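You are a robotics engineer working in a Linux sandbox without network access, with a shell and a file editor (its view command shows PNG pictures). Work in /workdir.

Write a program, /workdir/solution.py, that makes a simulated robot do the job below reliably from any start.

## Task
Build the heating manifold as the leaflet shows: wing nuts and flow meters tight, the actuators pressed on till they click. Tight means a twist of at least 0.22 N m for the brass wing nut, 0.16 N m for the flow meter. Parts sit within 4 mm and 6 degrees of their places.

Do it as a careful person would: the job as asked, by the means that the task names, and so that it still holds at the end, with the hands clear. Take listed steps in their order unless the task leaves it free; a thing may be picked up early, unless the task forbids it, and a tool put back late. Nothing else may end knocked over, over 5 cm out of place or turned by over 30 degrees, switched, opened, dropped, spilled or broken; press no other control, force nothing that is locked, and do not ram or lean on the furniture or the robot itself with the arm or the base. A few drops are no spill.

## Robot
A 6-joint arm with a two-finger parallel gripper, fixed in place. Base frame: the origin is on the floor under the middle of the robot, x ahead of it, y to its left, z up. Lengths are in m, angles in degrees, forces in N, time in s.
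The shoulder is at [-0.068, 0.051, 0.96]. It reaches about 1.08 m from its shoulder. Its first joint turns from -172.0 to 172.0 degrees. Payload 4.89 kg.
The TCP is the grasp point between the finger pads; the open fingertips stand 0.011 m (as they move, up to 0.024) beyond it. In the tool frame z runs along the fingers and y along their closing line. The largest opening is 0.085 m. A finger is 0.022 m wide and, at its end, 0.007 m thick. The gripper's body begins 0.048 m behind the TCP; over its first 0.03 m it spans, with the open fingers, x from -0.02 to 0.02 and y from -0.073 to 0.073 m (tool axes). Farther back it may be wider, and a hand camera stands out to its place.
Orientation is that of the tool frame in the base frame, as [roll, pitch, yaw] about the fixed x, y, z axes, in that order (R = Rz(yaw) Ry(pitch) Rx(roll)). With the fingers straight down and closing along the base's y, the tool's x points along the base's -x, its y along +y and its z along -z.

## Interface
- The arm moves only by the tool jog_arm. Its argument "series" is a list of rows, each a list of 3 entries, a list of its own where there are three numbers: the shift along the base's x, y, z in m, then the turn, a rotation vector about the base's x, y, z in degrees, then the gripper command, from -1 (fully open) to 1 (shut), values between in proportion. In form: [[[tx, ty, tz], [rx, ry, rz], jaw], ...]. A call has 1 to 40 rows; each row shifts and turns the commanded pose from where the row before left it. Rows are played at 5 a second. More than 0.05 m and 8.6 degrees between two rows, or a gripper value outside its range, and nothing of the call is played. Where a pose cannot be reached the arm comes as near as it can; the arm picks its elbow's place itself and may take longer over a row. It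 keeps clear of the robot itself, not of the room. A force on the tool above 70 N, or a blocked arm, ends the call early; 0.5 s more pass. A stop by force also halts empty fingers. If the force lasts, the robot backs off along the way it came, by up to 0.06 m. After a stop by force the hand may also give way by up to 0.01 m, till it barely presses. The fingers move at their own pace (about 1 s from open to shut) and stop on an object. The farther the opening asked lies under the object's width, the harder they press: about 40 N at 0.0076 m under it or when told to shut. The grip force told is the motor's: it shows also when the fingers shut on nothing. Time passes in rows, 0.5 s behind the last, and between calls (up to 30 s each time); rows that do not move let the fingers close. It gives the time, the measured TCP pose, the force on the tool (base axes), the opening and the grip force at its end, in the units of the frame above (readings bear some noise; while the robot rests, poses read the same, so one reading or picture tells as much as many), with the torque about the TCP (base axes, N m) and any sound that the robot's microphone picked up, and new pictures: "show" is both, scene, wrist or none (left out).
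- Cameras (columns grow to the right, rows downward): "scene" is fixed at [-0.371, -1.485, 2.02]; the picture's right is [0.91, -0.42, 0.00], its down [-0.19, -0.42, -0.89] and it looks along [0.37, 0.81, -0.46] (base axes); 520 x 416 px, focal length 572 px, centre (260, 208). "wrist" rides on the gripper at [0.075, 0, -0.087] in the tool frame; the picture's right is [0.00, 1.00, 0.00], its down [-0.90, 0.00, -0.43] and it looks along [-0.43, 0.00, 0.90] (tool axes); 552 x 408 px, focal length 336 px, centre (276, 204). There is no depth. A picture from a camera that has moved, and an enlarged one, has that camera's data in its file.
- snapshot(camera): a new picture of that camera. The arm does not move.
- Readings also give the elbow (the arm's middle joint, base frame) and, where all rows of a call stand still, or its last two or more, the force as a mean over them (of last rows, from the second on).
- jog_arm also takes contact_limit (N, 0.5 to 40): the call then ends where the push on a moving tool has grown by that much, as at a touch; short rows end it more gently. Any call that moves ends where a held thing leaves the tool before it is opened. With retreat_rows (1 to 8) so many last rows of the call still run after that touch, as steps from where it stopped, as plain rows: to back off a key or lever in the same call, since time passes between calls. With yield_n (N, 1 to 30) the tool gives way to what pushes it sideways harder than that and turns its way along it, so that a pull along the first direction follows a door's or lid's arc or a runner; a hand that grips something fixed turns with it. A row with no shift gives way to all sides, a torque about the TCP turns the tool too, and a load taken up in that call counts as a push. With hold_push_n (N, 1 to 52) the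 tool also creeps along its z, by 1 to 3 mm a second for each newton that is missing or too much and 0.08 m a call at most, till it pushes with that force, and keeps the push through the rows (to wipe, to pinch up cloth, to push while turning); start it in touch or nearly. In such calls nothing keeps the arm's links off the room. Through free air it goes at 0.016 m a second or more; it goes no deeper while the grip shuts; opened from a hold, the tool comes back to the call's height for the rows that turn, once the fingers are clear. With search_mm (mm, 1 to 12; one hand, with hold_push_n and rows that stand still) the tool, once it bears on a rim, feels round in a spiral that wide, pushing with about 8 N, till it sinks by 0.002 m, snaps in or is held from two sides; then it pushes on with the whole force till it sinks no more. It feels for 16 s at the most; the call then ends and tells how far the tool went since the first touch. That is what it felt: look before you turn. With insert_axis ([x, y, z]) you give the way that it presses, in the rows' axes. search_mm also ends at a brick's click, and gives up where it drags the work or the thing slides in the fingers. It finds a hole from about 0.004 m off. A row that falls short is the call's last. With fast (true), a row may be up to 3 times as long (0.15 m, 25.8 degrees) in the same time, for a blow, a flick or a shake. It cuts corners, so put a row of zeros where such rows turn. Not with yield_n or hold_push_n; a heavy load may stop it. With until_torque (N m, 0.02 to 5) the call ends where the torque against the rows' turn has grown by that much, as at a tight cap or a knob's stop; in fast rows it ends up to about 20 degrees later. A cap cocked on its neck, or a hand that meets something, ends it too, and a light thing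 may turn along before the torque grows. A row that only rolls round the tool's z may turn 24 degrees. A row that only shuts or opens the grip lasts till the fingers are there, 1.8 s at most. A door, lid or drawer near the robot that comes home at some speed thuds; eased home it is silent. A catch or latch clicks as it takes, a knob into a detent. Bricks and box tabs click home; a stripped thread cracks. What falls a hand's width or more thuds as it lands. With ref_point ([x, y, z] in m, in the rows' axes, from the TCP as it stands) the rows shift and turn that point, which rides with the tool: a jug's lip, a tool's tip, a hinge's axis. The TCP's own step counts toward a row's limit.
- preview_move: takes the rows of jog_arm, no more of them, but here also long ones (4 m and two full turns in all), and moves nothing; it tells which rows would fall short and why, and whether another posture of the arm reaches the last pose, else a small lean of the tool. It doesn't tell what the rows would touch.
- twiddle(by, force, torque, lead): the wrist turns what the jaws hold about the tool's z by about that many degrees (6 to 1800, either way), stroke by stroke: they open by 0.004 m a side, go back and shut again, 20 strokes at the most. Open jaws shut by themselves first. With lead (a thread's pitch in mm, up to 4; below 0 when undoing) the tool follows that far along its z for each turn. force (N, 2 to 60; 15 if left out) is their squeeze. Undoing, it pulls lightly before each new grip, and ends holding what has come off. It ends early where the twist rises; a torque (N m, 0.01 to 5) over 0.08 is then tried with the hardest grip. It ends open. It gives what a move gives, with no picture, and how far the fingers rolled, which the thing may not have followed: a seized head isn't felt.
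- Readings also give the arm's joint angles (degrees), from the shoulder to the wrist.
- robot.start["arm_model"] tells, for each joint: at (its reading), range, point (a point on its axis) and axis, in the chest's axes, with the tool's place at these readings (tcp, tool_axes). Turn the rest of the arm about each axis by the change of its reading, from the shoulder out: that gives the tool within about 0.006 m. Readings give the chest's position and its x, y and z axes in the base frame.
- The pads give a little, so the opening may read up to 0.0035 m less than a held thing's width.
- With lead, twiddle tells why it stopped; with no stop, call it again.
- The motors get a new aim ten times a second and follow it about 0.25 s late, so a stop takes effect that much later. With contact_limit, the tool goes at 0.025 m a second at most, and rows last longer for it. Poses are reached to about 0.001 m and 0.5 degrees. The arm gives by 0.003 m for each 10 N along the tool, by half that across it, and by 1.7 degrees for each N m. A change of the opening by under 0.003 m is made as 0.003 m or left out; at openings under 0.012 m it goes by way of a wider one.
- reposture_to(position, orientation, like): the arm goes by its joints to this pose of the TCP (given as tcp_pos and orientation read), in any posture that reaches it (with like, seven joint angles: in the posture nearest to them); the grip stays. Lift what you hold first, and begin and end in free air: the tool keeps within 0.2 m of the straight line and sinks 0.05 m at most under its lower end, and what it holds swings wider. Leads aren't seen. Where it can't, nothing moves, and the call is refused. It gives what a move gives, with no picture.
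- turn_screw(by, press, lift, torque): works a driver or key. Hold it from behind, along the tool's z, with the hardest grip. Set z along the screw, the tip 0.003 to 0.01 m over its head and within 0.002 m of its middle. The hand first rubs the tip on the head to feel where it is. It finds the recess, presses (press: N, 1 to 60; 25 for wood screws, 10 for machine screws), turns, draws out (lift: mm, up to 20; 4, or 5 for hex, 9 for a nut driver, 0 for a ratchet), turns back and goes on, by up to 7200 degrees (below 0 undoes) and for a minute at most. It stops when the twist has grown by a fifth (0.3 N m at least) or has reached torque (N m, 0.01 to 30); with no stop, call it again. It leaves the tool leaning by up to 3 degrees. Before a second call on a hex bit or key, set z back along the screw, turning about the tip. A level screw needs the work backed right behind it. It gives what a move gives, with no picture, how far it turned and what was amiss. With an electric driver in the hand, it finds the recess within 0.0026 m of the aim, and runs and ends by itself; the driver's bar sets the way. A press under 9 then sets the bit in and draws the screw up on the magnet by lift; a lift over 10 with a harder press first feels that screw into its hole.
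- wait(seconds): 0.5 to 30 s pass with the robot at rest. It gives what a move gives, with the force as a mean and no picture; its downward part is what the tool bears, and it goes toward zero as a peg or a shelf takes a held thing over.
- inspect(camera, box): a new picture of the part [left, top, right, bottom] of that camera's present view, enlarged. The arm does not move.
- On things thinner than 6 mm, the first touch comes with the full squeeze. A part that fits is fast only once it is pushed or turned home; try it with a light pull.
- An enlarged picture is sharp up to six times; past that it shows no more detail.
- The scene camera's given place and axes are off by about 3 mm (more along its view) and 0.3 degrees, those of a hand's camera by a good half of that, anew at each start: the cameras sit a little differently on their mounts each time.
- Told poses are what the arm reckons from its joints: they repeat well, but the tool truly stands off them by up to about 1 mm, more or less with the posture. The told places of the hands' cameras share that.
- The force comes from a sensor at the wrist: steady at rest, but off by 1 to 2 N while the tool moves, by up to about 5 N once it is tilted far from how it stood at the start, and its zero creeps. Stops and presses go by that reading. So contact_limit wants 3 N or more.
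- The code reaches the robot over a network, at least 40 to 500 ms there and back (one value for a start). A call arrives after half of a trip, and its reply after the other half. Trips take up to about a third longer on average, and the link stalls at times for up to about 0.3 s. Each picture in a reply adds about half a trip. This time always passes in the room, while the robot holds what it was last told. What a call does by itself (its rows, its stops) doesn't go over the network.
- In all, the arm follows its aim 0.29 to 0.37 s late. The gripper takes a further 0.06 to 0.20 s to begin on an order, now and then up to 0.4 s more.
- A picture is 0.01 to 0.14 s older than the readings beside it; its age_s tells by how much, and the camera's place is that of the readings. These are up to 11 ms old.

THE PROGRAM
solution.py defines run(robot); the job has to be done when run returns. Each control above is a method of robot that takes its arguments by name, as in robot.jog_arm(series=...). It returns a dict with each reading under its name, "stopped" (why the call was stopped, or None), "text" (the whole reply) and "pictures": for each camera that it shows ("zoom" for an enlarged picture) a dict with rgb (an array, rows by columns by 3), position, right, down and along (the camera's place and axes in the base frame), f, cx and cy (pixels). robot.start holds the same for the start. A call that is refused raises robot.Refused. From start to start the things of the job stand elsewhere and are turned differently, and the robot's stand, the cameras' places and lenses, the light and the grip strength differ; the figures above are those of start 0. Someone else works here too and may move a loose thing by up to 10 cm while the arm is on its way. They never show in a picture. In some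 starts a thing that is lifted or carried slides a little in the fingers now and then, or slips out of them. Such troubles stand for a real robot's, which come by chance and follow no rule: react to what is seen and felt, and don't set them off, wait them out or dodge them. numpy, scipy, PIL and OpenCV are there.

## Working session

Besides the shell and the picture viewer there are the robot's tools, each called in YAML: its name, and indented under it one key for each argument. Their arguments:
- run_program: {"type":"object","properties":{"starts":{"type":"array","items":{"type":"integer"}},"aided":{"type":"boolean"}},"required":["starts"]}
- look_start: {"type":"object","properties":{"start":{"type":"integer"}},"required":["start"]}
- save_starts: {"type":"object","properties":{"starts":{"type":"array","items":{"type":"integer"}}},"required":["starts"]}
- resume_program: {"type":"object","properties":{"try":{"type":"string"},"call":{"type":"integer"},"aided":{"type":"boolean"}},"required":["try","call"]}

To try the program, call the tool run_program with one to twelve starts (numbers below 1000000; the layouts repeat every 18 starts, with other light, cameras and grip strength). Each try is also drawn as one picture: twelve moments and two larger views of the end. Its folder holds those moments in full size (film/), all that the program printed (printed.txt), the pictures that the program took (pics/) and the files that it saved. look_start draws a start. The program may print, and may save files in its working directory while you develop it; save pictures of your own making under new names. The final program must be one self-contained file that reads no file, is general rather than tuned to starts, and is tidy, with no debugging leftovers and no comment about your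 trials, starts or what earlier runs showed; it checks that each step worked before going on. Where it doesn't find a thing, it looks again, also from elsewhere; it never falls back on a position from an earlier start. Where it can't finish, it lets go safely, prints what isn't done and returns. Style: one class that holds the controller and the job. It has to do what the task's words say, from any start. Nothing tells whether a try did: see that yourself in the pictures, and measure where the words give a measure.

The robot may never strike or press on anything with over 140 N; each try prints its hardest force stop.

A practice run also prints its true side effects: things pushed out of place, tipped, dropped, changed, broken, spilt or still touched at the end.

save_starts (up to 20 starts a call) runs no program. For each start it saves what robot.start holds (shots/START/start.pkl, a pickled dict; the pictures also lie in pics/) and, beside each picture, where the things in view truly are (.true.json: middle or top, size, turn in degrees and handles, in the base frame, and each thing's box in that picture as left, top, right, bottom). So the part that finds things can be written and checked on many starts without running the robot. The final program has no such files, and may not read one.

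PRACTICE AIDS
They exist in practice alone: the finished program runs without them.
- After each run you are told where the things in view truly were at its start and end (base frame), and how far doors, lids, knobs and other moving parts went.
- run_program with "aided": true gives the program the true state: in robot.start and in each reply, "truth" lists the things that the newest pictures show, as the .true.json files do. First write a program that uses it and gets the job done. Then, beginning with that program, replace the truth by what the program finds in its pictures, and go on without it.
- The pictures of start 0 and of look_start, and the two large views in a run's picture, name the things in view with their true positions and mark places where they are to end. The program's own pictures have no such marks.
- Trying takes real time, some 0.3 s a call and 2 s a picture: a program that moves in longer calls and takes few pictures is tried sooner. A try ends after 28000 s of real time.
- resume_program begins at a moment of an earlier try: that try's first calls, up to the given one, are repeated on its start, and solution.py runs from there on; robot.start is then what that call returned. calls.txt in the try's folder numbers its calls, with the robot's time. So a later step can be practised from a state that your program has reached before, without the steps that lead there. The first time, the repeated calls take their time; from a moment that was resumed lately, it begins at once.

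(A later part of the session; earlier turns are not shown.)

```bash
cd /workdir && sed -n 255,520p src/g_job.py
```

```text
        for name in ("carton", "holder"):
            self.discover(views, [name], 0.4)
        for names in (["actuator"], ["ring"], ["meter", "nut"], ["clamp"]):
            for place in self.discover(views, names, least)[:4]:
                if self.missing(names):
                    self.discover(self.close_views(place), names, least - 0.05)

    def find_strays(self, views, names):
        """Searches the views for missing parts that lie in odd ways or places, and looks at each from all round."""
        for name in self.missing(names):
            score, where = search_strays(views, name, self.scene(), self.on_bench)
            self.note("stray?", name, score, where is not None and middle_of(name, where) / MM)
            if score > LIKELY and self.missing([name]):
                place = middle_of(name, where)
                close = self.round_views(place)
                self.take_stock(close)
                if self.missing([name]):
                    score, where = search_strays(close, name, self.scene(), lambda spots: np.linalg.norm(spots - place, axis=-1) < 0.12)
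                    if score > 0.45:
                        self.note("STRAY", name, score, round(angle(where[:3, 2], Z)), apply(inverse(self.frame.pose), middle_of(name, where)) / MM, view=close[2], things=[(name, where)])
                        self.add(name, where)

    def review(self, names, place=None):
        """Looks round a place and the manifold, then over the whole bench, until none of the named parts is missing."""
        if place is not None:
            self.take_stock(self.close_views(place))
        searches = [(self.round_views, [spot], 0.55) for spot in (place, self.spot(0, 0)) if place is not None]
        searches += [(self.sweep, how, least) for *how, least in ((0.05, 0, 0.52), (-0.05, 40, 0.48), (0, -40, 0.42))]
        for pictures, how, least in searches:
            if self.missing(names):
                views = pictures(*how)
                self.take_stock(views, least)
                self.find_strays(views, names)

    def assembly(self):
        return [thing for thing in self.things if thing is self.frame or thing.seat is not None]

    def move_assembly(self, change):
        for thing in self.assembly():
            thing.pose = change @ thing.pose

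    def fit_assembly(self, view, parts, spot, reaches=(4, 2, 1, 0.5)):
        """Moves the manifold to where the view shows these parts of it, above all near a spot. Gives the support."""
        origin = pose(spot)
        solids = [s for part in parts for s in carried(KINDS[part.name].solids, inverse(origin) @ part.pose)]
        others = self.scene(*parts) + ([(KINDS[self.held.name].solids, view.tool @ self.inside)] if self.held else [])
        where, support = fit([view], solids, origin, (3 * X, 3 * Y, Z), (0.1 * reaches[0] * Z,), others, reaches)
        sight, shift = unit(spot - view.pose[:3, 3]), flat(where[:3, 3] - spot)
        self.note("base", support, shift / MM, turn_between(origin, where)[2], view=view, solids=[(solids, where)])
        if support > 0.2:
            self.move_assembly(pose(spot + shift - flat(sight) * (sight @ shift), where[:3, :3]) @ inverse(origin))
        return support

    def fit_base(self, view, thing, spot):
        """Fits the manifold by the bar that takes a thing, or as a whole. Gives the support."""
        base = self.all_of(STEPS[thing.name].base)[0]
        support = 0 if base is self.frame else self.fit_assembly(view, [base], spot)
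        return support if support > 0.2 else self.fit_assembly(view, [part for part in self.assembly() if part is not thing], spot)

    def find_manifold(self):
        """Looks at the manifold from above, and searches for it if it has been moved."""
        view = self.look_at(self.spot(0, 0), self.ahead, 75, 0.45)
        if self.fit_assembly(view, self.assembly(), self.spot(0, 0), (8, 6, 4, 2, 1, 0.5)) > 0.4:
            return
        for _, _, where in search([view], ["frame"], self.scene(*self.assembly()), self.on_bench)[:3]:
            self.move_assembly(where @ inverse(self.frame.pose))
            if self.fit_assembly(view, self.assembly(), self.spot(0, 0), (8, 6, 4, 2, 1, 0.5)) > 0.4:
                return

    # planning

    def seat_of(self, name, index):
        return self.all_of(STEPS[name].base)[0].pose @ pose(STEPS[name].places[index])

    def manifold(self):
        """The solids of the whole manifold as it is going to stand."""
        bases = {name: self.frame.pose @ pose(STEPS[name].places[0]) for name in BARS} | {"frame": self.frame.pose}
        return [(KINDS[name].solids, bases[step.base] @ pose(place)) for name, step in STEPS.items() for place in step.places]

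    def stopovers(self, thing, rest):
        """Resting poses at free places on the bench, those with the top toward the robot first."""
        maps = relief(self.scene(thing) + self.manifold())
        poses = [pose(spot, spin(Z, heading(spot - SHOULDER) - 90 + turn)) @ rest for turn, spot in itertools.product(
            (30, -30, 0, 60, -60, 90, -90, 135, -135, 180), free_spots(maps, self.area, thing.pose[:3, 3], 6))]
        return [where for where in poses if above(maps[8], apply(shifted(where, Z * 2 * MM), thing_points(thing.name)))]

    def move_aside(self, thing, place):
        """A move that takes a thing well away from a place; or None."""
        rest = max(KINDS[thing.name].rests, key=lambda rest: -abs(rest[2, 2] - thing.pose[2, 2]))
        stops = [stop for stop in self.stopovers(thing, rest) if np.linalg.norm(stop[:3, 3] - place) > 0.17]
        return best_move(self.room(thing), grips_of(thing.name, thing.pose), stops)

    def loose(self):
        return [thing for thing in self.things if thing.name in STOPOVERS and thing.seat is None]

    def shut_in(self):
        """The loose parts that the manifold would cover, or leave no room to take."""
        maps = relief(self.scene(*self.loose()) + self.manifold())
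        return [thing for thing in self.loose() if np.linalg.norm((thing.pose - self.frame.pose)[:3, 3]) < 0.35
                and all(narrowness(maps, grip.tool, grip.width) > 1 for grip in grips_of(thing.name, thing.pose) if grip.cost < 3)]

    def plan(self, name, index):
        """The next move toward filling a seat: the thing, its move, and whether that ends in the seat.

        A part that has fallen on to other things comes first. Where no grip suits both ends,
        the part first goes to a stopover from which one does.
        """
        step = STEPS[name]
        seats = turned(shifted(self.seat_of(name, index), Z * step.rest), 15 if name == "nut" else KINDS[name].symmetry or 15)
        things = [thing for thing in self.all_of(name) if thing.seat is None]
        things = [thing for thing in things if not is_down(name, thing.pose)] or things
        loose = [SimpleNamespace(thing=thing, maps=self.room(thing), grips=grips_of(name, thing.pose),
                                 stages=[(seats, step.lean, AWKWARD)]) for thing in things]
        for rest, tipped in [(None, 0), *STOPOVERS.get(name, ())]:
            for one in loose if rest is not None else ():
                useful = (stop @ tipping(name, one.thing.pose, tipped) for stop in self.stopovers(one.thing, KINDS[name].rests[rest])
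                          if any(best_move(one.maps, grips_of(name, stop), *stage, enough=np.inf) for stage in one.stages))
                one.stages.append([list(itertools.islice(useful, 25))])
            moves = [(best_move(one.maps, one.grips, *one.stages[-1]), one.thing) for one in loose]
            if any(move for move, _ in moves):
                move, thing = min((pair for pair in moves if pair[0]), key=lambda pair: pair[0].cost)
                move.rest = move.goal @ inverse(tipping(name, thing.pose, tipped))
                return thing, move, rest is None
        return *self.plan_room(name, things), False

    def plan_room(self, name, things):
        """A thing and its move that make room round one of some parts: a neighbour goes away, or the part itself."""
        pairs = [(np.linalg.norm(middle_of(other.name, other.pose) - middle_of(name, thing.pose)), thing, other)
                 for thing in things for other in self.loose() if other is not thing and is_down(name, thing.pose)]
        for distance, thing, other in sorted(pairs, key=lambda pair: pair[0]):
            move = distance < 0.12 and self.move_aside(other, thing.pose[:3, 3])
            if move:
                return other, move
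        for thing in things if name in STOPOVERS else ():
            stops = self.stopovers(thing, grounded(name, thing.pose))
            move = best_move(self.room(thing), rough_grips(name, thing.pose), stops)
            if move:
                return thing, move
        raise Trouble(f"no {name} can be taken")

    # handling

    def holding(self):
        return abs(self.reading["opening"] - self.grip.width) < 4 * MM

    def lose(self, thing, why):
        """The trouble of a thing that is not as it was thought to be, and has to be found anew."""
        self.forget(thing)
        return Trouble(why)

    def pick_up(self, thing, grip):
        """Takes a thing. Tells False, with nothing done, if a close look shows that it calls for a new plan."""
        self.failed.append(grip.tool)
        self.travel(backed(grip.tool, 60 * MM), grip.width + SLACK)
        view, others = self.look(), self.scene(thing)
        where, support = fit_resting([view], thing.name, thing.pose, others)
        in_sight, likeness = sighting(view, thing.name, where, others)
        self.note("hover", thing.name, support, in_sight, likeness, (where - thing.pose)[:3, 3] / MM, turn_between(thing.pose, where)[2], view=view, things=[(thing.name, where)])
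        if support < (0.2 if len(self.failed) > 1 else 0.3) or likeness < 0.45:
            if in_sight > 0.5 or is_down(thing.name, thing.pose):
                raise self.lose(thing, f"the {thing.name} is not where it was")
            where = thing.pose
        tool, thing.pose = where @ inverse(thing.pose) @ grip.tool, where
        if np.linalg.norm(tool[:3, 3] - grip.tool[:3, 3]) > 4 * MM or np.linalg.norm(turn_between(grip.tool, tool)) > 10:
            self.failed.pop()
            return False
        self.glide(shifted(tool, -Z * 5 * MM * grip.skims), contact_limit=4 if grip.skims else 6)
        if np.linalg.norm(tool[:3, 3] - self.tool[:3, 3]) > (4 if grip.skims else 3) * MM:
            raise self.lose(thing, f"the fingers met something by the {thing.name}")
        if grip.skims:
            self.nudge(Z * 0.8 * MM)
        self.grip, self.opening = grip, 0.0
        view = self.look()
        if grip.rough and self.reading["opening"] > 4 * MM:
            grip.width = self.reading["opening"]
        if not self.holding():
            self.set_fingers(grip.width + SLACK)
            raise self.lose(thing, f"the fingers missed the {thing.name}")
        miss = inverse(self.tool) @ tool
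        self.held, self.downward = thing, -self.tool[2, :3]
        self.inside = self.sighted = pose(miss[:3, 3] * (1, 0, 1), spin(Y, turn_between(np.eye(4), miss)[1])) @ grip.inside
        self.fit_held(view, lifted=False)
        self.lift()
        self.failed.pop()
        return True

    def lift(self):
        """Draws the thing just taken clear of its neighbours and raises it, by feel."""
        thing = self.held
        out = way_out(relief(self.scene()), self.tool, self.grip.width, apply(self.inside, thing_points(thing.name)))
        self.glide(out, contact_limit=15)
        caught = self.glide(backed(self.tool, LOW - 4 * MM), contact_limit=15)
        if self.height_over(thing.pose) < 15 * MM and caught:
            self.let_go(thing.pose)
            raise self.lose(thing, f"the {thing.name} is caught")

    def fit_held(self, view, lifted=True):
        """Corrects where the held thing sits in the hand.

        One picture tells distance badly, so a lifted thing is compared with how it looked when it was taken,
        and a shift across the line of sight is put down to a slide downward.
        """
        pinch, solids = self.grip.pinch, KINDS[self.held.name].solids
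        sight = unit(apply(self.sighted, pinch) - self.mount[:3, 3])
        across, downs = unit(np.cross(Y, sight)), np.array([self.downward, -view.tool[2, :3]])
        ways = np.array([4 * across, Y, (4 if self.held.name == "clamp" else 0.01) * sight]) @ view.tool[:3, :3].T
        starts = [shifted(self.sighted, down * slide) for down in downs for slide in (4 * MM, 8 * MM, 13 * MM) if lifted]
        fits = [fit([view], solids, view.tool @ start, ways, (), self.scene(), (4, 3, 2, 1, 0.5)) for start in [self.sighted, *starts]]
        where, support = max(fits, key=lambda found: found[1] + 0.04 * (found is fits[0]))
        where = inverse(view.tool) @ where
        shift = (where - self.sighted)[:3, 3]
        self.note("inhand" if lifted else "taken", self.held.name, support, np.array([across, Y, sight]) @ shift / MM, view=view, things=[(self.held.name, view.tool @ where)])
        if support < 0.15:
            return
        slid = lifted and abs(shift @ across) > 1.2 * MM
        leeway = 0.7 ** 2 * np.eye(3) + 4 ** 2 * downs.T @ downs * slid
        blur = 0.3 ** 2 * np.eye(3) + 10 ** 2 * np.outer(sight, sight)
        change = leeway @ np.linalg.solve(leeway + blur, shift)
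        self.inside, self.sighted = shifted(self.inside, change), shifted(self.sighted, change) if lifted else where

    def height_over(self, goal):
        """How high the held thing is over a pose. It must still be in the hand."""
        if not self.holding():
            raise Trouble(f"the {self.held.name} has left the hand")
        return (self.tool @ self.inside)[2, 3] - goal[2, 3]

    def hover(self, goal, height):
        """Brings the held thing so high over a goal and sees how it lies in the hand. Gives the view."""
        self.travel(shifted(goal, Z * height) @ inverse(self.inside))
        view = self.look()
        self.height_over(goal)
        self.fit_held(view)
        return view

    def lower(self, goal, height, push=0):
        """Lines the held thing up so high over a goal, lets it down till it touches, and presses it with so many N."""
        self.settle_at(shifted(goal, Z * height) @ inverse(self.inside))
        idle = self.force[2]
        self.play(line(self.tool, shifted(goal, -Z * 6 * MM) @ inverse(self.inside), 3.5 * MM),
                  contact_limit=8 if self.held.name in BARS else 4)
        for rows in (3, 10, 10, 10, 10) if push else ():
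            before = self.height_over(goal)
            self.pause(rows, hold_push_n=max(idle + push + rows / 3 - 1, 1), insert_axis=[0, 0, -1])
            if self.height_over(goal) > before - 2 * MM or self.height_over(goal) < 1.5 * MM:
                break

    def let_go(self, where):
        self.set_fingers(self.grip.width + SLACK)
        self.held.pose, self.held = where, None
        self.back_off(60 * MM)

    def put_down(self, goal, rest):
        """Lets the held thing go at a goal on the bench, from which it comes to a rest."""
        self.failed.append(goal @ inverse(self.inside))
        self.hover(goal, 25 * MM)
        self.lower(goal, 5 * MM)
        self.note("put", self.held.name, self.height_over(goal) / MM)
        if self.height_over(goal) > 9 * MM:
            raise Trouble(f"the {self.held.name} did not come down where it should")
        self.let_go(rest)
        self.failed.pop()

    def feel_in(self, goal, rim):
        """Taps the held part down wherever its seat most likely is, until it sinks in. Tells whether it did.

        Where the rim is too low to be told by height alone, the first tap is set on it on purpose.
```

```bash
cd /workdir && cat src/a_geometry.py src/b_shapes.py
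```

```text
"""Builds the heating manifold of the leaflet with one arm and its wrist camera.

Every part is a set of coloured convex solids. The same shapes are fitted to the
pictures and used to plan grips that keep the hand clear of everything else.
Poses are 4 x 4 matrices in metres; the shapes are written in millimetres.
"""
import contextlib
import functools
import itertools
from types import SimpleNamespace

import cv2
import numpy as np
from scipy.ndimage import maximum_filter1d
from scipy.sparse.csgraph import shortest_path
from scipy.spatial import ConvexHull
from scipy.spatial.distance import cdist
from scipy.spatial.transform import Rotation

MM = 0.001
X, Y, Z = np.eye(3)
BENCH = 0.74


# ------------------------------------------------------------------- geometry

def unit(v):
    return v / np.linalg.norm(v, axis=-1, keepdims=True)


def spin(axis, degrees):
    return Rotation.from_rotvec(np.radians(degrees) * np.asarray(axis, float)).as_matrix()


def pose(position=(0, 0, 0), rotation=np.eye(3)):
    result = np.eye(4)
    result[:3, :3], result[:3, 3] = rotation, position
    return result


def inverse(p):
    return pose(-p[:3, :3].T @ p[:3, 3], p[:3, :3].T)


def apply(p, points):
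    return np.asarray(points) @ p[:3, :3].T + p[:3, 3]


def shifted(p, shift):
    return pose(p[:3, 3] + shift, p[:3, :3])


def turn_between(a, b):
    """The rotation vector, in degrees, that takes pose a to pose b."""
    return Rotation.from_matrix(b[:3, :3] @ a[:3, :3].T).as_rotvec(degrees=True)


def angle(a, b):
    return np.degrees(np.arccos(np.clip(unit(a) @ unit(b), -1, 1)))


def heading(v):
    return np.degrees(np.arctan2(v[1], v[0]))


def toward(degrees):
    return spin(Z, degrees) @ X


def flat(v):
    return np.asarray(v) * (1, 1, 0)


def ramp(x, low, high):
    return np.clip((x - low) / (high - low), 0, 1)


def solid(points, colour):
    """A convex solid with its face planes, and its edges with the normals beside each."""
    hull = ConvexHull(np.asarray(points, float) * MM)
    edges = []
    for i, neighbours in enumerate(hull.neighbors):
        for k, j in enumerate(neighbours):
            normals = hull.equations[[i, j], :3]
            if i < j and normals[0] @ normals[1] < 0.99999:
                edges.append([*hull.points[np.delete(hull.simplices[i], k)], *normals])
    corners = hull.points[hull.vertices]
    centre = (corners.min(0) + corners.max(0)) / 2
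    return SimpleNamespace(
        colour=colour, corners=corners, edges=np.array(edges), centre=centre,
        radius=np.linalg.norm(corners - centre, axis=1).max(),
        planes=np.unique(hull.equations.round(7) + 0.0, axis=0))


def carried(solids, where):
    """The solids as they stand at a pose."""
    turn, moved = where[:3, :3].T, []
    for s in solids:
        normals = s.planes[:, :3] @ turn
        moved.append(SimpleNamespace(
            colour=s.colour, radius=s.radius, corners=apply(where, s.corners), centre=apply(where, s.centre),
            edges=np.concatenate([apply(where, s.edges[:, :2]), s.edges[:, 2:] @ turn], axis=1),
            planes=np.c_[normals, s.planes[:, 3] - normals @ where[:3, 3]]))
    return moved


def box(xs, ys, zs, colour, bevel=0.0):
    corners = np.array(list(itertools.product(xs, ys, zs)), float)
    inward = np.sign(corners.mean(0) - corners) * bevel
    return solid(np.vstack([corners + inward * (1 - axis) for axis in np.eye(3)]), colour)


def lathe(profile, colour, sides=24, at=(0, 0, 0), axes=np.eye(3), phase=0.0):
    """A turned solid from its (radius, height) pairs."""
    turns = np.radians(phase + np.arange(sides) * 360 / sides)
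    points = [(r * np.cos(t), r * np.sin(t), z) for r, z in profile for t in turns]
    return solid(np.array(points) @ axes.T + at, colour)


def rod(radius, bottom, top, colour, **how):
    return lathe([(radius, bottom), (radius, top)], colour, **how)


def first_hit(eye, rays, scene):
    """The depth at which each ray first meets the (solids, pose) pairs, and the colour there."""
    depth, colour = np.full(len(rays), np.inf), np.full(len(rays), "", dtype="U8")
    for solids, where in scene:
        start, ways = (eye - where[:3, 3]) @ where[:3, :3], rays @ where[:3, :3]
        solids = [s for s in solids if s.colour != "glass"]
        offsets = np.array([s.centre for s in solids]) - start
        passing = (offsets @ ways.T) ** 2 > (np.sum(offsets ** 2, 1) - [s.radius ** 2 for s in solids])[:, None]
        for k in np.flatnonzero(passing.any(1)):
            near, planes = np.flatnonzero(passing[k]), solids[k].planes
            slope = planes[:, :3] @ ways[near].T + 1e-12
            reach = -(planes[:, :3] @ start + planes[:, 3])[:, None] / slope
            enter = np.where(slope < 0, reach, 0).max(0)
            hit = (enter < np.where(slope > 0, reach, np.inf).min(0)) & (enter < depth[near])
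            depth[near[hit]], colour[near[hit]] = enter[hit], solids[k].colour
    return depth, colour


# --------------------------------------------------------------------- shapes

SIDES = (-1, 1)
ALONG_X = np.c_[Y, Z, X]
STUDS = (-135, 135)
PORTS = (-75, -25, 25, 75)
HOLES = (-82.5, -27.5, 27.5, 82.5)


def frame_shape():
    solids = [box((-160, 160), (-85, 85), (0, 6.5), "steel"),
              box((-109.6, 109.6), (67.5, 82.7), (6.5, 6.8), "red"),
              box((-109.6, 109.6), (-82.7, -67.5), (6.5, 6.8), "blue")]
    for x in STUDS:
        xs = (x - 10, x + 10)
        solids += [box(xs, (-73.7, 73.7), (6.5, 34), "dark", 0.3), rod(4, 52, 88.7, "light", sides=12, at=(x, 0, 0))]
        solids += [box(xs, ys, (34, 52), "dark", 1.2) for ys in ((-73.7, -64.2), (-26, 26), (64.2, 73.7))]
    return solids


def bar_shape(colour):
    lengthwise = {"at": (0, 0, 18), "axes": ALONG_X}
    solids = [box((-148, 148), (-18, 18), (0, 36), "steel", 1.5),
              box((-117.8, -98.5), (-11.65, 11.65), (36, 36.2), colour),
              box((-191.2, -178.7), (-22.5, 22.5), (44.5, 56.5), colour, 2.5),
              rod(15, -205, -161.7, "steel", sides=12, **lengthwise),
              rod(10.3, 161.7, 171, "brass", sides=6, **lengthwise)]
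    solids += [rod(22, 148 * k, 161.7 * k, "brass", sides=8, **lengthwise) for k in SIDES]
    for x in PORTS:
        solids.append(rod(9, -16, 0, "steel", sides=8, at=(x, 0, 0)))
        if colour == "red":
            solids += [rod(11.6, 36, 44.75, "brass", sides=6, at=(x, 0, 0), phase=30),
                       rod(6.5, 44.75, 44.9, "bore", sides=12, at=(x, 0, 0))]
        else:
            solids.append(rod(11.1, 36, 43.4, "light", at=(x, 0, 0)))
    return solids


def clamp_shape():
    return [box((-9.7, 9.7), (-70.6, 70.6), (10, 20), "black"), rod(5, 20, 20.1, "dark", sides=16),
            *(box((-9.7, 9.7), (65 * k, 70.6 * k), (0, 10), "black") for k in SIDES)]


def nut_shape():
    wing = [(7.2, 2.5), (12, 4.2), (19.3, 14), (18.6, 20.2), (17, 22), (14.3, 22.5), (10.5, 21.4), (6.5, 11.5)]
    return [rod(8.32, 0, 11.05, "brass"),
            *(solid([(k * r, j * 1.74, z) for r, z in wing for j in SIDES], "brass") for k in SIDES)]


def meter_shape():
    return [lathe([(4.94, 0), (5.94, 1), (5.94, 8.5)], "brass", 12),
            lathe([(12.4, 8.5), (12.9, 9), (12.9, 22.8), (12.4, 23.3)], "brass", 12),
            rod(7.5, 23.3, 64, "glass", sides=12), rod(4.9, 50.3, 53.9, "pink", sides=12)]


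def actuator_shape():
    return [rod(19.07, 0, 8.8, "grey"), rod(9.65, 52.7, 56, "blue"),
            lathe([(18.8, 8.8), (21.45, 11.8), (21.45, 46), (18.3, 52), (17.4, 52.7)], "white")]


def timber_shape():
    return [box((-104.6, 104.6), (-8.2, 8.2), (0, 5.5), "wood"),
            *(box((104.6 * k, 125.6 * k), (-67.5, 67.5), (0, 20), "wood") for k in SIDES)]


def holder_shape():
    return [box((-107.7, 107.7), (-22.6, 22.6), (0, 15), "wood"),
            *(rod(6.6, 15, 15.1, "dark", sides=12, at=(x, 0, 0)) for x in HOLES)]


def leaflet_shape():
    return [solid([(x, y + k, z) for x in (-210, 210) for y, z in ((0, 0), (135, 265)) for k in (0, 3)], "white"),
            box((-210, 210), (3, 190), (0, 1), "paper")]


def carton_shape():
    return [box((-70, 70), (-50, 50), (0, 89), "card"), box((-70, 70), (-19.4, 19.4), (89, 89.2), "blue"),
            *(box((-70, 70), (50 * k, 50.2 * k), (27.5, 62.3), "blue") for k in SIDES)]


def resting(middle, tilt=0.0, axis=X):
    """How a thing rests: tilted about an axis, its point (0, 0, middle[0]) at the height middle[1]."""
    rotation = spin(axis, tilt)
    return pose((Z * middle[1] - rotation @ Z * middle[0]) * MM, rotation)


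def grounded(name, where):
    """How a thing rests if it keeps the tilt that it has at a pose."""
    return pose(-Z * (KINDS[name].corners @ where[2, :3]).min(), where[:3, :3])


def kind(solids, key, rests, count=1, symmetry=360):
    """key: the colour that gives it away. symmetry: the turn about its z that changes nothing."""
    return SimpleNamespace(solids=solids, key=key, rests=rests, count=count, symmetry=symmetry,
                           corners=np.vstack([s.corners for s in solids]))


UPRIGHT = np.eye(4)
KINDS = {
    "frame": kind(frame_shape(), "blue", [UPRIGHT]),
    "flow bar": kind(bar_shape("red"), "red", [resting((0, 20))]),
    "return bar": kind(bar_shape("blue"), "blue", [resting((0, 20))]),
    "timber": kind(timber_shape(), "wood", [UPRIGHT], symmetry=180),
    "leaflet": kind(leaflet_shape(), "white", [UPRIGHT]),
    "carton": kind(carton_shape(), "blue", [UPRIGHT], symmetry=180),
    "holder": kind(holder_shape(), "wood", [UPRIGHT], symmetry=180),
    "actuator": kind(actuator_shape(), "white", [resting((28, 21.5), 90), UPRIGHT], 4, 0),
    "clamp": kind(clamp_shape(), "black", [UPRIGHT, resting((10, 9.7), 90, Y), resting((10, 10), 180, Y)], 2, 180),
    "ring": kind([rod(14.5, 0, 15, "red", sides=16)], "red", [UPRIGHT, resting((7.5, 14.3), 90)], 4, 0),
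    "meter": kind(meter_shape(), "brass", [resting((16, 13.8), 98), UPRIGHT], 4, 0),
    "nut": kind(nut_shape(), "brass", [resting((11, 8.4), 90), UPRIGHT], 2, 180),
}


def seats(base, places, rim, rest, lean):
    """Where a kind of part belongs on its base. It meets its mate at the height rim and drops on to the height rest."""
    return SimpleNamespace(base=base, places=np.array(places) * MM, rim=rim * MM, rest=rest * MM, lean=lean)


# A lying nut may roll till a wing tip meets the bench, or tip over onto the tops of its wings.
NUT_ROLL = 20
NUT_LIES = [*(resting((11, 8.4), 90) @ pose(rotation=spin(Z, roll)) for roll in (0, -NUT_ROLL, NUT_ROLL)), resting((11, 7.2), 119)]
MOST_LEAN = 62
BARS = ("flow bar", "return bar")

# The leaflet's steps, in their order. lean: the most degrees that the hand may lean there.
STEPS = {
    "flow bar": seats("frame", [(0, 45, 34)], 18, 0, 5),
    "return bar": seats("frame", [(0, -45, 34)], 18, 0, 5),
    "clamp": seats("frame", [(x, 0, 60) for x in STUDS], 18.7, 0, 25),
    "nut": seats("frame", [(x, 0, 80) for x in STUDS], 9, 6.2, MOST_LEAN),
    "meter": seats("flow bar", [(x, 0, 37.2) for x in PORTS], 7.5, 4.8, MOST_LEAN),
    "ring": seats("flow bar", [(x, 0, 60.5) for x in PORTS], 40.7, 0, 35),
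    "actuator": seats("return bar", [(x, 0, 36) for x in PORTS], 7.4, 1.7, MOST_LEAN),
}

# How a part may be put down to be taken anew, the handiest first: its way of resting,
# and the degrees by which it is still tipped when the fingers let it drop into that.
STOPOVERS = {"clamp": ((0, 0), (1, 0)), "nut": ((1, 0), (1, 31), (0, 0)), "meter": ((0, 0),),
             "ring": ((0, 0), (1, 0)), "actuator": ((1, 0), (0, 0))}

# The degrees from the rim to the seat; the twist to give, in N m; where the fingertips pinch, and how wide.
THREADS = {
    "nut": SimpleNamespace(degrees=2100, twist=0.34, tips=5 * MM, width=38.3 * MM),
    "meter": SimpleNamespace(degrees=1060, twist=0.26, tips=11 * MM, width=25.4 * MM),
}


def tip_reach(opening):
    """How far the fingertips stand beyond the TCP."""
    return (11 + 57.1 * (np.sqrt(1 - (opening / MM / 114.2 - 0.103) ** 2) - 0.767)) * MM


@functools.lru_cache(maxsize=None)
def hand_shape(opening_mm):
    """The gripper, its camera and the last arm link, in the tool frame."""
    w, tip = opening_mm / 2, tip_reach(opening_mm * MM) / MM
    finger = [[(11, w, tip), (11, w + 7, tip), (11, w, tip - 38), (11, w + 7, tip - 38)],
              [(8, w + 7, tip - 5), (8, w + 13, tip - 7), (13, w + 7, tip - 38), (13, w + 15, tip - 36)],
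              [(19, w + 3, tip - 41), (19, w + 12, tip - 40), (19, w + 14, tip - 46), (19, 20, -80), (19, 8, -76)],
              [(14, w + 7, tip - 38), (14, w + 29, tip - 44), (14, w + 32, tip - 51),
               (14, 67, -66), (14, 66, -92), (14, 30, -92)]]
    solids = [solid([(i * x, k * y, z) for x, y, z in part for i in SIDES], "hand") for part in finger for k in SIDES]
    return solids + [box((-21, 21), (-42, 42), (-96, -56), "hand"), rod(40, -242, -94, "hand", sides=12),
                     box((-58, -30), (-17, 17), (-120, -78), "hand"), box((30, 96), (-17, 17), (-135, -79), "lens")]
```

```bash
cd /workdir && cat src/e_arm.py src/z_run.py; cat body.py body3.py mk.py
```

```text
# ------------------------------------------------------------ arm and clearance

SHOULDER = np.array([0.06, 0, 0.96])
UPPER_ARM, FOREARM, OFFSET, WRIST, HAND = 0.425, 0.392, 0.134, 0.1, 0.242
RANGES = np.array([(-168, 168), (-90, 108), (9, 158), (-60, 268), (15, 165), (-172, 172)])
MOUNT = pose((0.075, 0, -0.087), Rotation.from_euler("xz", (-25.47, 90), degrees=True).as_matrix())
CELL, CELLS = 2 * MM, 1400
CARRYING, LOW = 20 * MM, 35 * MM  # a load's way for each row, and its height over the bare bench


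def joints_of(tool, leeway=0):
    """The six joint angles of a tool pose, elbow up; None where they exceed their ranges by more than the leeway."""
    x, z = tool[:3, 0], tool[:3, 2]
    wrist = tool[:3, 3] - HAND * z - SHOULDER
    if np.hypot(*wrist[:2]) < 0.25:
        return None
    pan = np.arctan2(wrist[1], wrist[0]) - np.arcsin(OFFSET / np.hypot(*wrist[:2]))
    out, side = np.array([np.cos(pan), np.sin(pan), 0]), np.array([-np.sin(pan), np.cos(pan), 0])
    link = (z @ out * Z - z[2] * out) / max(np.hypot(z @ out, z[2]), 1e-9)
    ahead, up = (wrist - WRIST * link) @ out, wrist[2] - WRIST * link[2]
    bend = (ahead ** 2 + up ** 2 - UPPER_ARM ** 2 - FOREARM ** 2) / (2 * UPPER_ARM * FOREARM)
    elbow = np.arccos(np.clip(bend, -1, 1))
    lift = np.arctan2(ahead, up) - np.arctan2(FOREARM * np.sin(elbow), UPPER_ARM + FOREARM * bend)
    joints = np.degrees([pan, lift, elbow, lift + elbow + np.arctan2(link[2], link @ out),
                         np.arccos(np.clip(side @ z, -1, 1)), np.arctan2(link @ tool[:3, 1], -link @ x)])
    return joints if np.all((joints > RANGES[:, 0] - leeway) & (joints < RANGES[:, 1] + leeway)) else None


def arm_at(joints):
    """The tool pose at these joint angles, and points on the underside of the forearm and wrist."""
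    pan, lift, elbow, pitch, swing, roll = np.radians(joints)
    out, side = np.array([np.cos(pan), np.sin(pan), 0]), np.array([-np.sin(pan), np.cos(pan), 0])
    middle = SHOULDER + UPPER_ARM * (np.sin(lift) * out + np.cos(lift) * Z)
    end = middle + FOREARM * (np.sin(lift + elbow) * out + np.cos(lift + elbow) * Z)
    slope = pitch - lift - elbow
    link = np.cos(slope) * out + np.sin(slope) * Z
    ahead = np.sin(slope) * out - np.cos(slope) * Z
    z, across = np.cos(swing) * side + np.sin(swing) * ahead, np.sin(swing) * side - np.cos(swing) * ahead
    x, y = np.cos(roll) * -link + np.sin(roll) * across, np.sin(roll) * link + np.cos(roll) * across
    wrist = end + OFFSET * side + WRIST * link
    spine = np.array([middle * 0.4 + end * 0.6, middle * 0.2 + end * 0.8, end - 0.02 * side, end + 0.05 * side,
                      end + OFFSET * side, end + OFFSET * side - 0.03 * link, wrist - 0.05 * link, wrist, wrist - 0.03 * z])
    return pose(wrist + HAND * z, np.c_[x, y, z]), (spine[:, None] + BOWL).reshape(-1, 3)


BOWL = 0.055 * np.array([toward(a) * np.cos(down) - Z * np.sin(down) for down in (0, 0.6, 1.2) for a in range(0, 360, 45)])


def skin(solids, spacing):
    """Points spread over the faces of the solids."""
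    points = []
    for s in solids:
        for corners in s.corners[ConvexHull(s.corners).simplices]:
            n = int(np.linalg.norm(corners - np.roll(corners, 1, axis=0), axis=1).max() / spacing) + 1
            shares = np.array([(i, j, n - i - j) for i in range(n + 1) for j in range(n + 1 - i)]) / n
            points.append(shares @ corners)
    points = np.vstack([s.corners for s in solids] + points)
    corners = sum(len(s.corners) for s in solids)
    keep = np.unique(np.round(points / spacing), axis=0, return_index=True)[1]
    return points[np.union1d(keep, np.arange(corners))]


@functools.lru_cache(maxsize=None)
def hand_points(opening_mm):
    """Points on the fingers, and points on the rest of the hand."""
    solids = hand_shape(opening_mm)
    return skin(solids[:4], 4 * MM), skin(solids[4:], 9 * MM)


@functools.lru_cache(maxsize=None)
def thing_points(name):
    return skin(KINDS[name].solids, (9 if "bar" in name else 5) * MM)


def cells_of(points):
    return np.clip(points[:, :2] / CELL + CELLS / 2, 0, CELLS - 1).astype(int)


def relief(scene):
    """Maps of the scene's height over the bench, keyed by the margin in mm that they add round things."""
    heights = np.zeros((CELLS, CELLS), np.float32)
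    for solids, where in scene:
        for s in solids:
            cells = cells_of(apply(where, s.corners))
            rows, columns = np.mgrid[tuple(slice(low, high + 1) for low, high in zip(cells.min(0), cells.max(0)))]
            ground = np.stack([(rows + 0.5 - CELLS / 2) * CELL, (columns + 0.5 - CELLS / 2) * CELL], -1)
            normals = s.planes[:, :3] @ where[:3, :3].T
            room = normals @ where[:3, 3] - s.planes[:, 3] - ground @ normals[:, :2].T
            room += 0.4 * CELL * np.hypot(*normals.T[:2])
            upward = normals[:, 2] > -1e-6
            bounds = room / np.where(upward, np.maximum(normals[:, 2], 1e-6), normals[:, 2])
            top, bottom = bounds[..., upward].min(-1), bounds[..., ~upward].max(-1)
            heights[rows, columns] = np.maximum(heights[rows, columns], np.where(top >= bottom, top - BENCH, 0))
    maps = {}
    for margin in (2, 4, 8, 16):
        grown = cv2.dilate(heights, cv2.getStructuringElement(cv2.MORPH_ELLIPSE, (margin + 1,) * 2))
        maps[margin] = np.where(grown > 0, grown + max(1, margin / 2) * MM, 0.7 * MM)
    return maps


def above(heights, points, by=0.0):
    return bool(np.all(points[:, 2] - BENCH - by > heights[tuple(cells_of(points).T)]))


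def is_clear(maps, tool, opening, margin=2, leeway=0):
    """Whether the arm reaches a pose with the fingers so many mm, and all else a little more, from everything."""
    joints = joints_of(tool, leeway)
    if joints is None:
        return False
    fingers, body = hand_points(round(opening / MM))
    return (above(maps[margin], apply(tool, fingers)) and above(maps[max(margin, 4)], apply(tool, body), 4 * MM)
            and above(maps[16], arm_at(joints)[1]))


def between(a, b, share):
    return pose(a[:3, 3] + (b[:3, 3] - a[:3, 3]) * share, spin(turn_between(a, b), share) @ a[:3, :3])


def line(a, b, stride=0.045, turn=8.0):
    """Even steps from pose a, which is left out, to pose b."""
    count = int(max(np.linalg.norm(b[:3, 3] - a[:3, 3]) / stride, np.linalg.norm(turn_between(a, b)) / turn)) + 1
    return [between(a, b, k / count) for k in range(1, count + 1)]


def swing(a, b, stride=0.045, turn=8.0):
    """Steps from the joint angles a, which are left out, to the joint angles b."""
    tools = [arm_at(joints)[0] for joints in np.linspace(a, b, 9)]
    count = int(8 * max(max(np.linalg.norm(q[:3, 3] - p[:3, 3]) / stride, np.linalg.norm(turn_between(p, q)) / turn)
                        for p, q in zip(tools, tools[1:]))) + 1
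    return [arm_at(joints)[0] for joints in np.linspace(a, b, count + 1)[1:]]


def passable(maps, tools, opening, load, margin):
    return all(is_clear(maps, tool, opening, margin, 10) and above(maps[margin], apply(tool, load)) for tool in tools)


def route(maps, start, goal, opening, load=np.zeros((0, 3))):
    """Poses that take the hand and the points of its load over everything. None if there are none."""
    def free(legs, margin):
        return passable(maps, (tool for a, b in legs for tool in swing(a, b, 0.012, 4.0)), opening, load, margin)

    def lifted(tool, height):
        rise = max(0.0, BENCH + height - apply(tool, outer)[:, 2].min())
        for inward in np.arange(0, 0.3, 0.01):
            joints = joints_of(shifted(tool, Z * rise - unit(flat(tool[:3, 3] - SHOULDER)) * inward))
            if joints is not None:
                return joints
        return joints_of(tool, 10)

    outer = np.vstack([*hand_points(round(opening / MM)), load])
    first, last, stride = joints_of(start, 10), joints_of(goal), CARRYING if len(load) else 0.045
    if first is None or last is None:
        return None
    if np.abs(first - last).max() < 12 and free([(first, last)], 4):
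        return [*swing(first, last, stride), goal]
    for margin in (8, 2):
        for height in (0.07, 0.11, 0.16, 0.22, 0.3):
            stops = [first, lifted(start, height), lifted(goal, height), last]
            legs = list(zip(stops, stops[1:]))
            if free(legs[1:2], 16) and free(legs[::2], margin):
                return [tool for a, b in legs if np.abs(a - b).max() > 0.01 for tool in (*swing(a, b, stride), arm_at(b)[0])]
    return None


def detour(maps, start, goal, places):
    """The corners of a way, through some of the places, that passes over as few things as it can."""
    nodes = flat(np.vstack([start, goal, places]))
    steps = nodes[:, None, None] + (nodes - nodes[:, None])[:, :, None] * np.linspace(0, 1, 24)[:, None]
    over = (maps[16][tuple(cells_of(steps.reshape(-1, 3)).T)] > 2 * MM).reshape(steps.shape[:3]).mean(2)
    before = shortest_path(cdist(nodes, nodes) * (1 + 4 * over) + 0.03, indices=0, return_predecessors=True)[1]
    way = [1]
    while way[0]:
        way.insert(0, before[way[0]])
    return nodes[way]


def low_route(maps, start, goal, opening, load, places):
    """Poses that carry a load just over the bench and what stands on it, by way of some places. None if there are none."""
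    first, last, middle = joints_of(start, 10), joints_of(goal), load.mean(0)
    if first is None or last is None:
        return None
    ends = np.array([apply(start, middle), apply(goal, middle)])
    corners = detour(maps, *ends, places)
    run = np.r_[0, np.cumsum(np.linalg.norm(np.diff(corners, axis=0), axis=1) + 1e-6)]
    shares = np.linspace(0, 1, max(int(run[-1] / CARRYING) + 1, len(swing(first, last, np.inf, 7.0))) + 1)
    track = np.transpose([np.interp(shares * run[-1], run, column) for column in corners.T])
    tools = [arm_at(first + (last - first) * share)[0] for share in shares]
    tools = [shifted(tool, place - apply(tool, middle)) for tool, place in zip(tools, track)]
    outer = np.vstack([*hand_points(round(opening / MM)), load])
    heights = np.array([(BENCH + np.maximum(maps[16][tuple(cells_of(points).T)] + 5 * MM, LOW) - points[:, 2]).max()
                        for points in (apply(tool, outer) for tool in tools)])
    heights = maximum_filter1d(heights, 3)
    heights[[0, -1]] = np.maximum(heights[[0, -1]], ends[:, 2])
    heights = (heights - CARRYING * np.abs(shares - shares[:, None]) * (len(shares) - 1)).max(1)
    tools = [shifted(tool, Z * height) for tool, height in zip(tools, heights)]
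    rise, descent = line(start, tools[0], CARRYING), line(tools[-1], goal, CARRYING)
    clear = passable(maps, rise + descent, opening, load, 2) and passable(maps, tools, opening, load, 8)
    return rise + tools[1:] + descent + [goal] if clear and all(joints_of(tool, 3) is not None for tool in tools) else None


def looking_at(spot, bearing, elevation, distance):
    """The tool pose from which the wrist camera looks at a spot, facing that bearing."""
    along = spin(toward(bearing + 90), elevation) @ toward(bearing)
    right = toward(bearing + 90)
    return pose(spot - along * distance, np.c_[right, np.cross(along, right), along]) @ inverse(MOUNT)


def run(robot):
    builder = ManifoldBuilder(robot)
    try:
        builder.build()
    except Trouble as trouble:
        builder.give_up(trouble)
def run(robot):
    b=Dev(robot)
    try: b.build(); print('DONE')
    except Exception as e:
        import traceback; b.out.write(traceback.format_exc()); b.out.flush(); print('EXC',repr(e)[:150])
class Dropper(Dev):
    def travel(s,goal,opening=0.0):
        if s.held and s.held.name in DROPS and np.linalg.norm(flat((goal-s.tool)[:3,3]))>.06 and s.drops<1 and s.rng.random()<DROPS[s.held.name]:
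            way=s.way_to(goal,opening)
            if way:
                s.drops+=1; n=len(way); k=int(n*s.rng.uniform(0 if s.rng.random()<.5 else .66,.97)); way=(way+way[-1:]*3)[:k+3]
                s.play(way,[0.0]*k+[s.grip.width+.012]*3)
                s.note('DROP',s.held.name,'%d/%d'%(k,n),apply(inverse(s.frame.pose),middle_of(s.held.name,way[k]@s.inside))/MM)
                raise Trouble('dropped')
        super().travel(goal,opening)
    def persist(s,names,action):
        s.drops=0
        try: super().persist(names,action)
        except Trouble as t:
            s.note('GAVEUP',names[0],t); s.lost+=1
            if names[0] in BARS or s.lost>2: raise
            s.free_hand()
    def open_seats(s):
        for n,i in super().open_seats():
            need={'nut':'clamp','ring':'meter'}.get(n)
            if not need or s.seated(need,i): yield n,i
DROPS={'clamp':.25,'nut':.4,'meter':.3,'ring':.3,'actuator':.3}
def run(robot):
    b=Dropper(robot); b.lost=0; b.rng=np.random.default_rng(int(np.asarray(robot.start['pictures']['scene']['rgb']).sum()))
    try: b.build(); print('DONE')
    except Exception as e:
        import traceback; b.out.write(traceback.format_exc()); b.out.flush(); print('EXC',repr(e)[:150])
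# mk.py [body.py] -> solution.py ; body files add dev hooks and define run()
import sys,glob
s=''.join(open(f).read() for f in sorted(glob.glob('/workdir/src/[a-y]_*.py')))
if len(sys.argv)>1:
    s+=open('/workdir/hooks.py').read()+open(sys.argv[1]).read()
    if len(sys.argv)>2:
        import base64; s+='\nSTATE=%r\n'%base64.b64encode(open(sys.argv[2],'rb').read())
else: s+=open('/workdir/src/z_run.py').read()
open('/workdir/solution.py','w').write(s); compile(s,'solution.py','exec')
```

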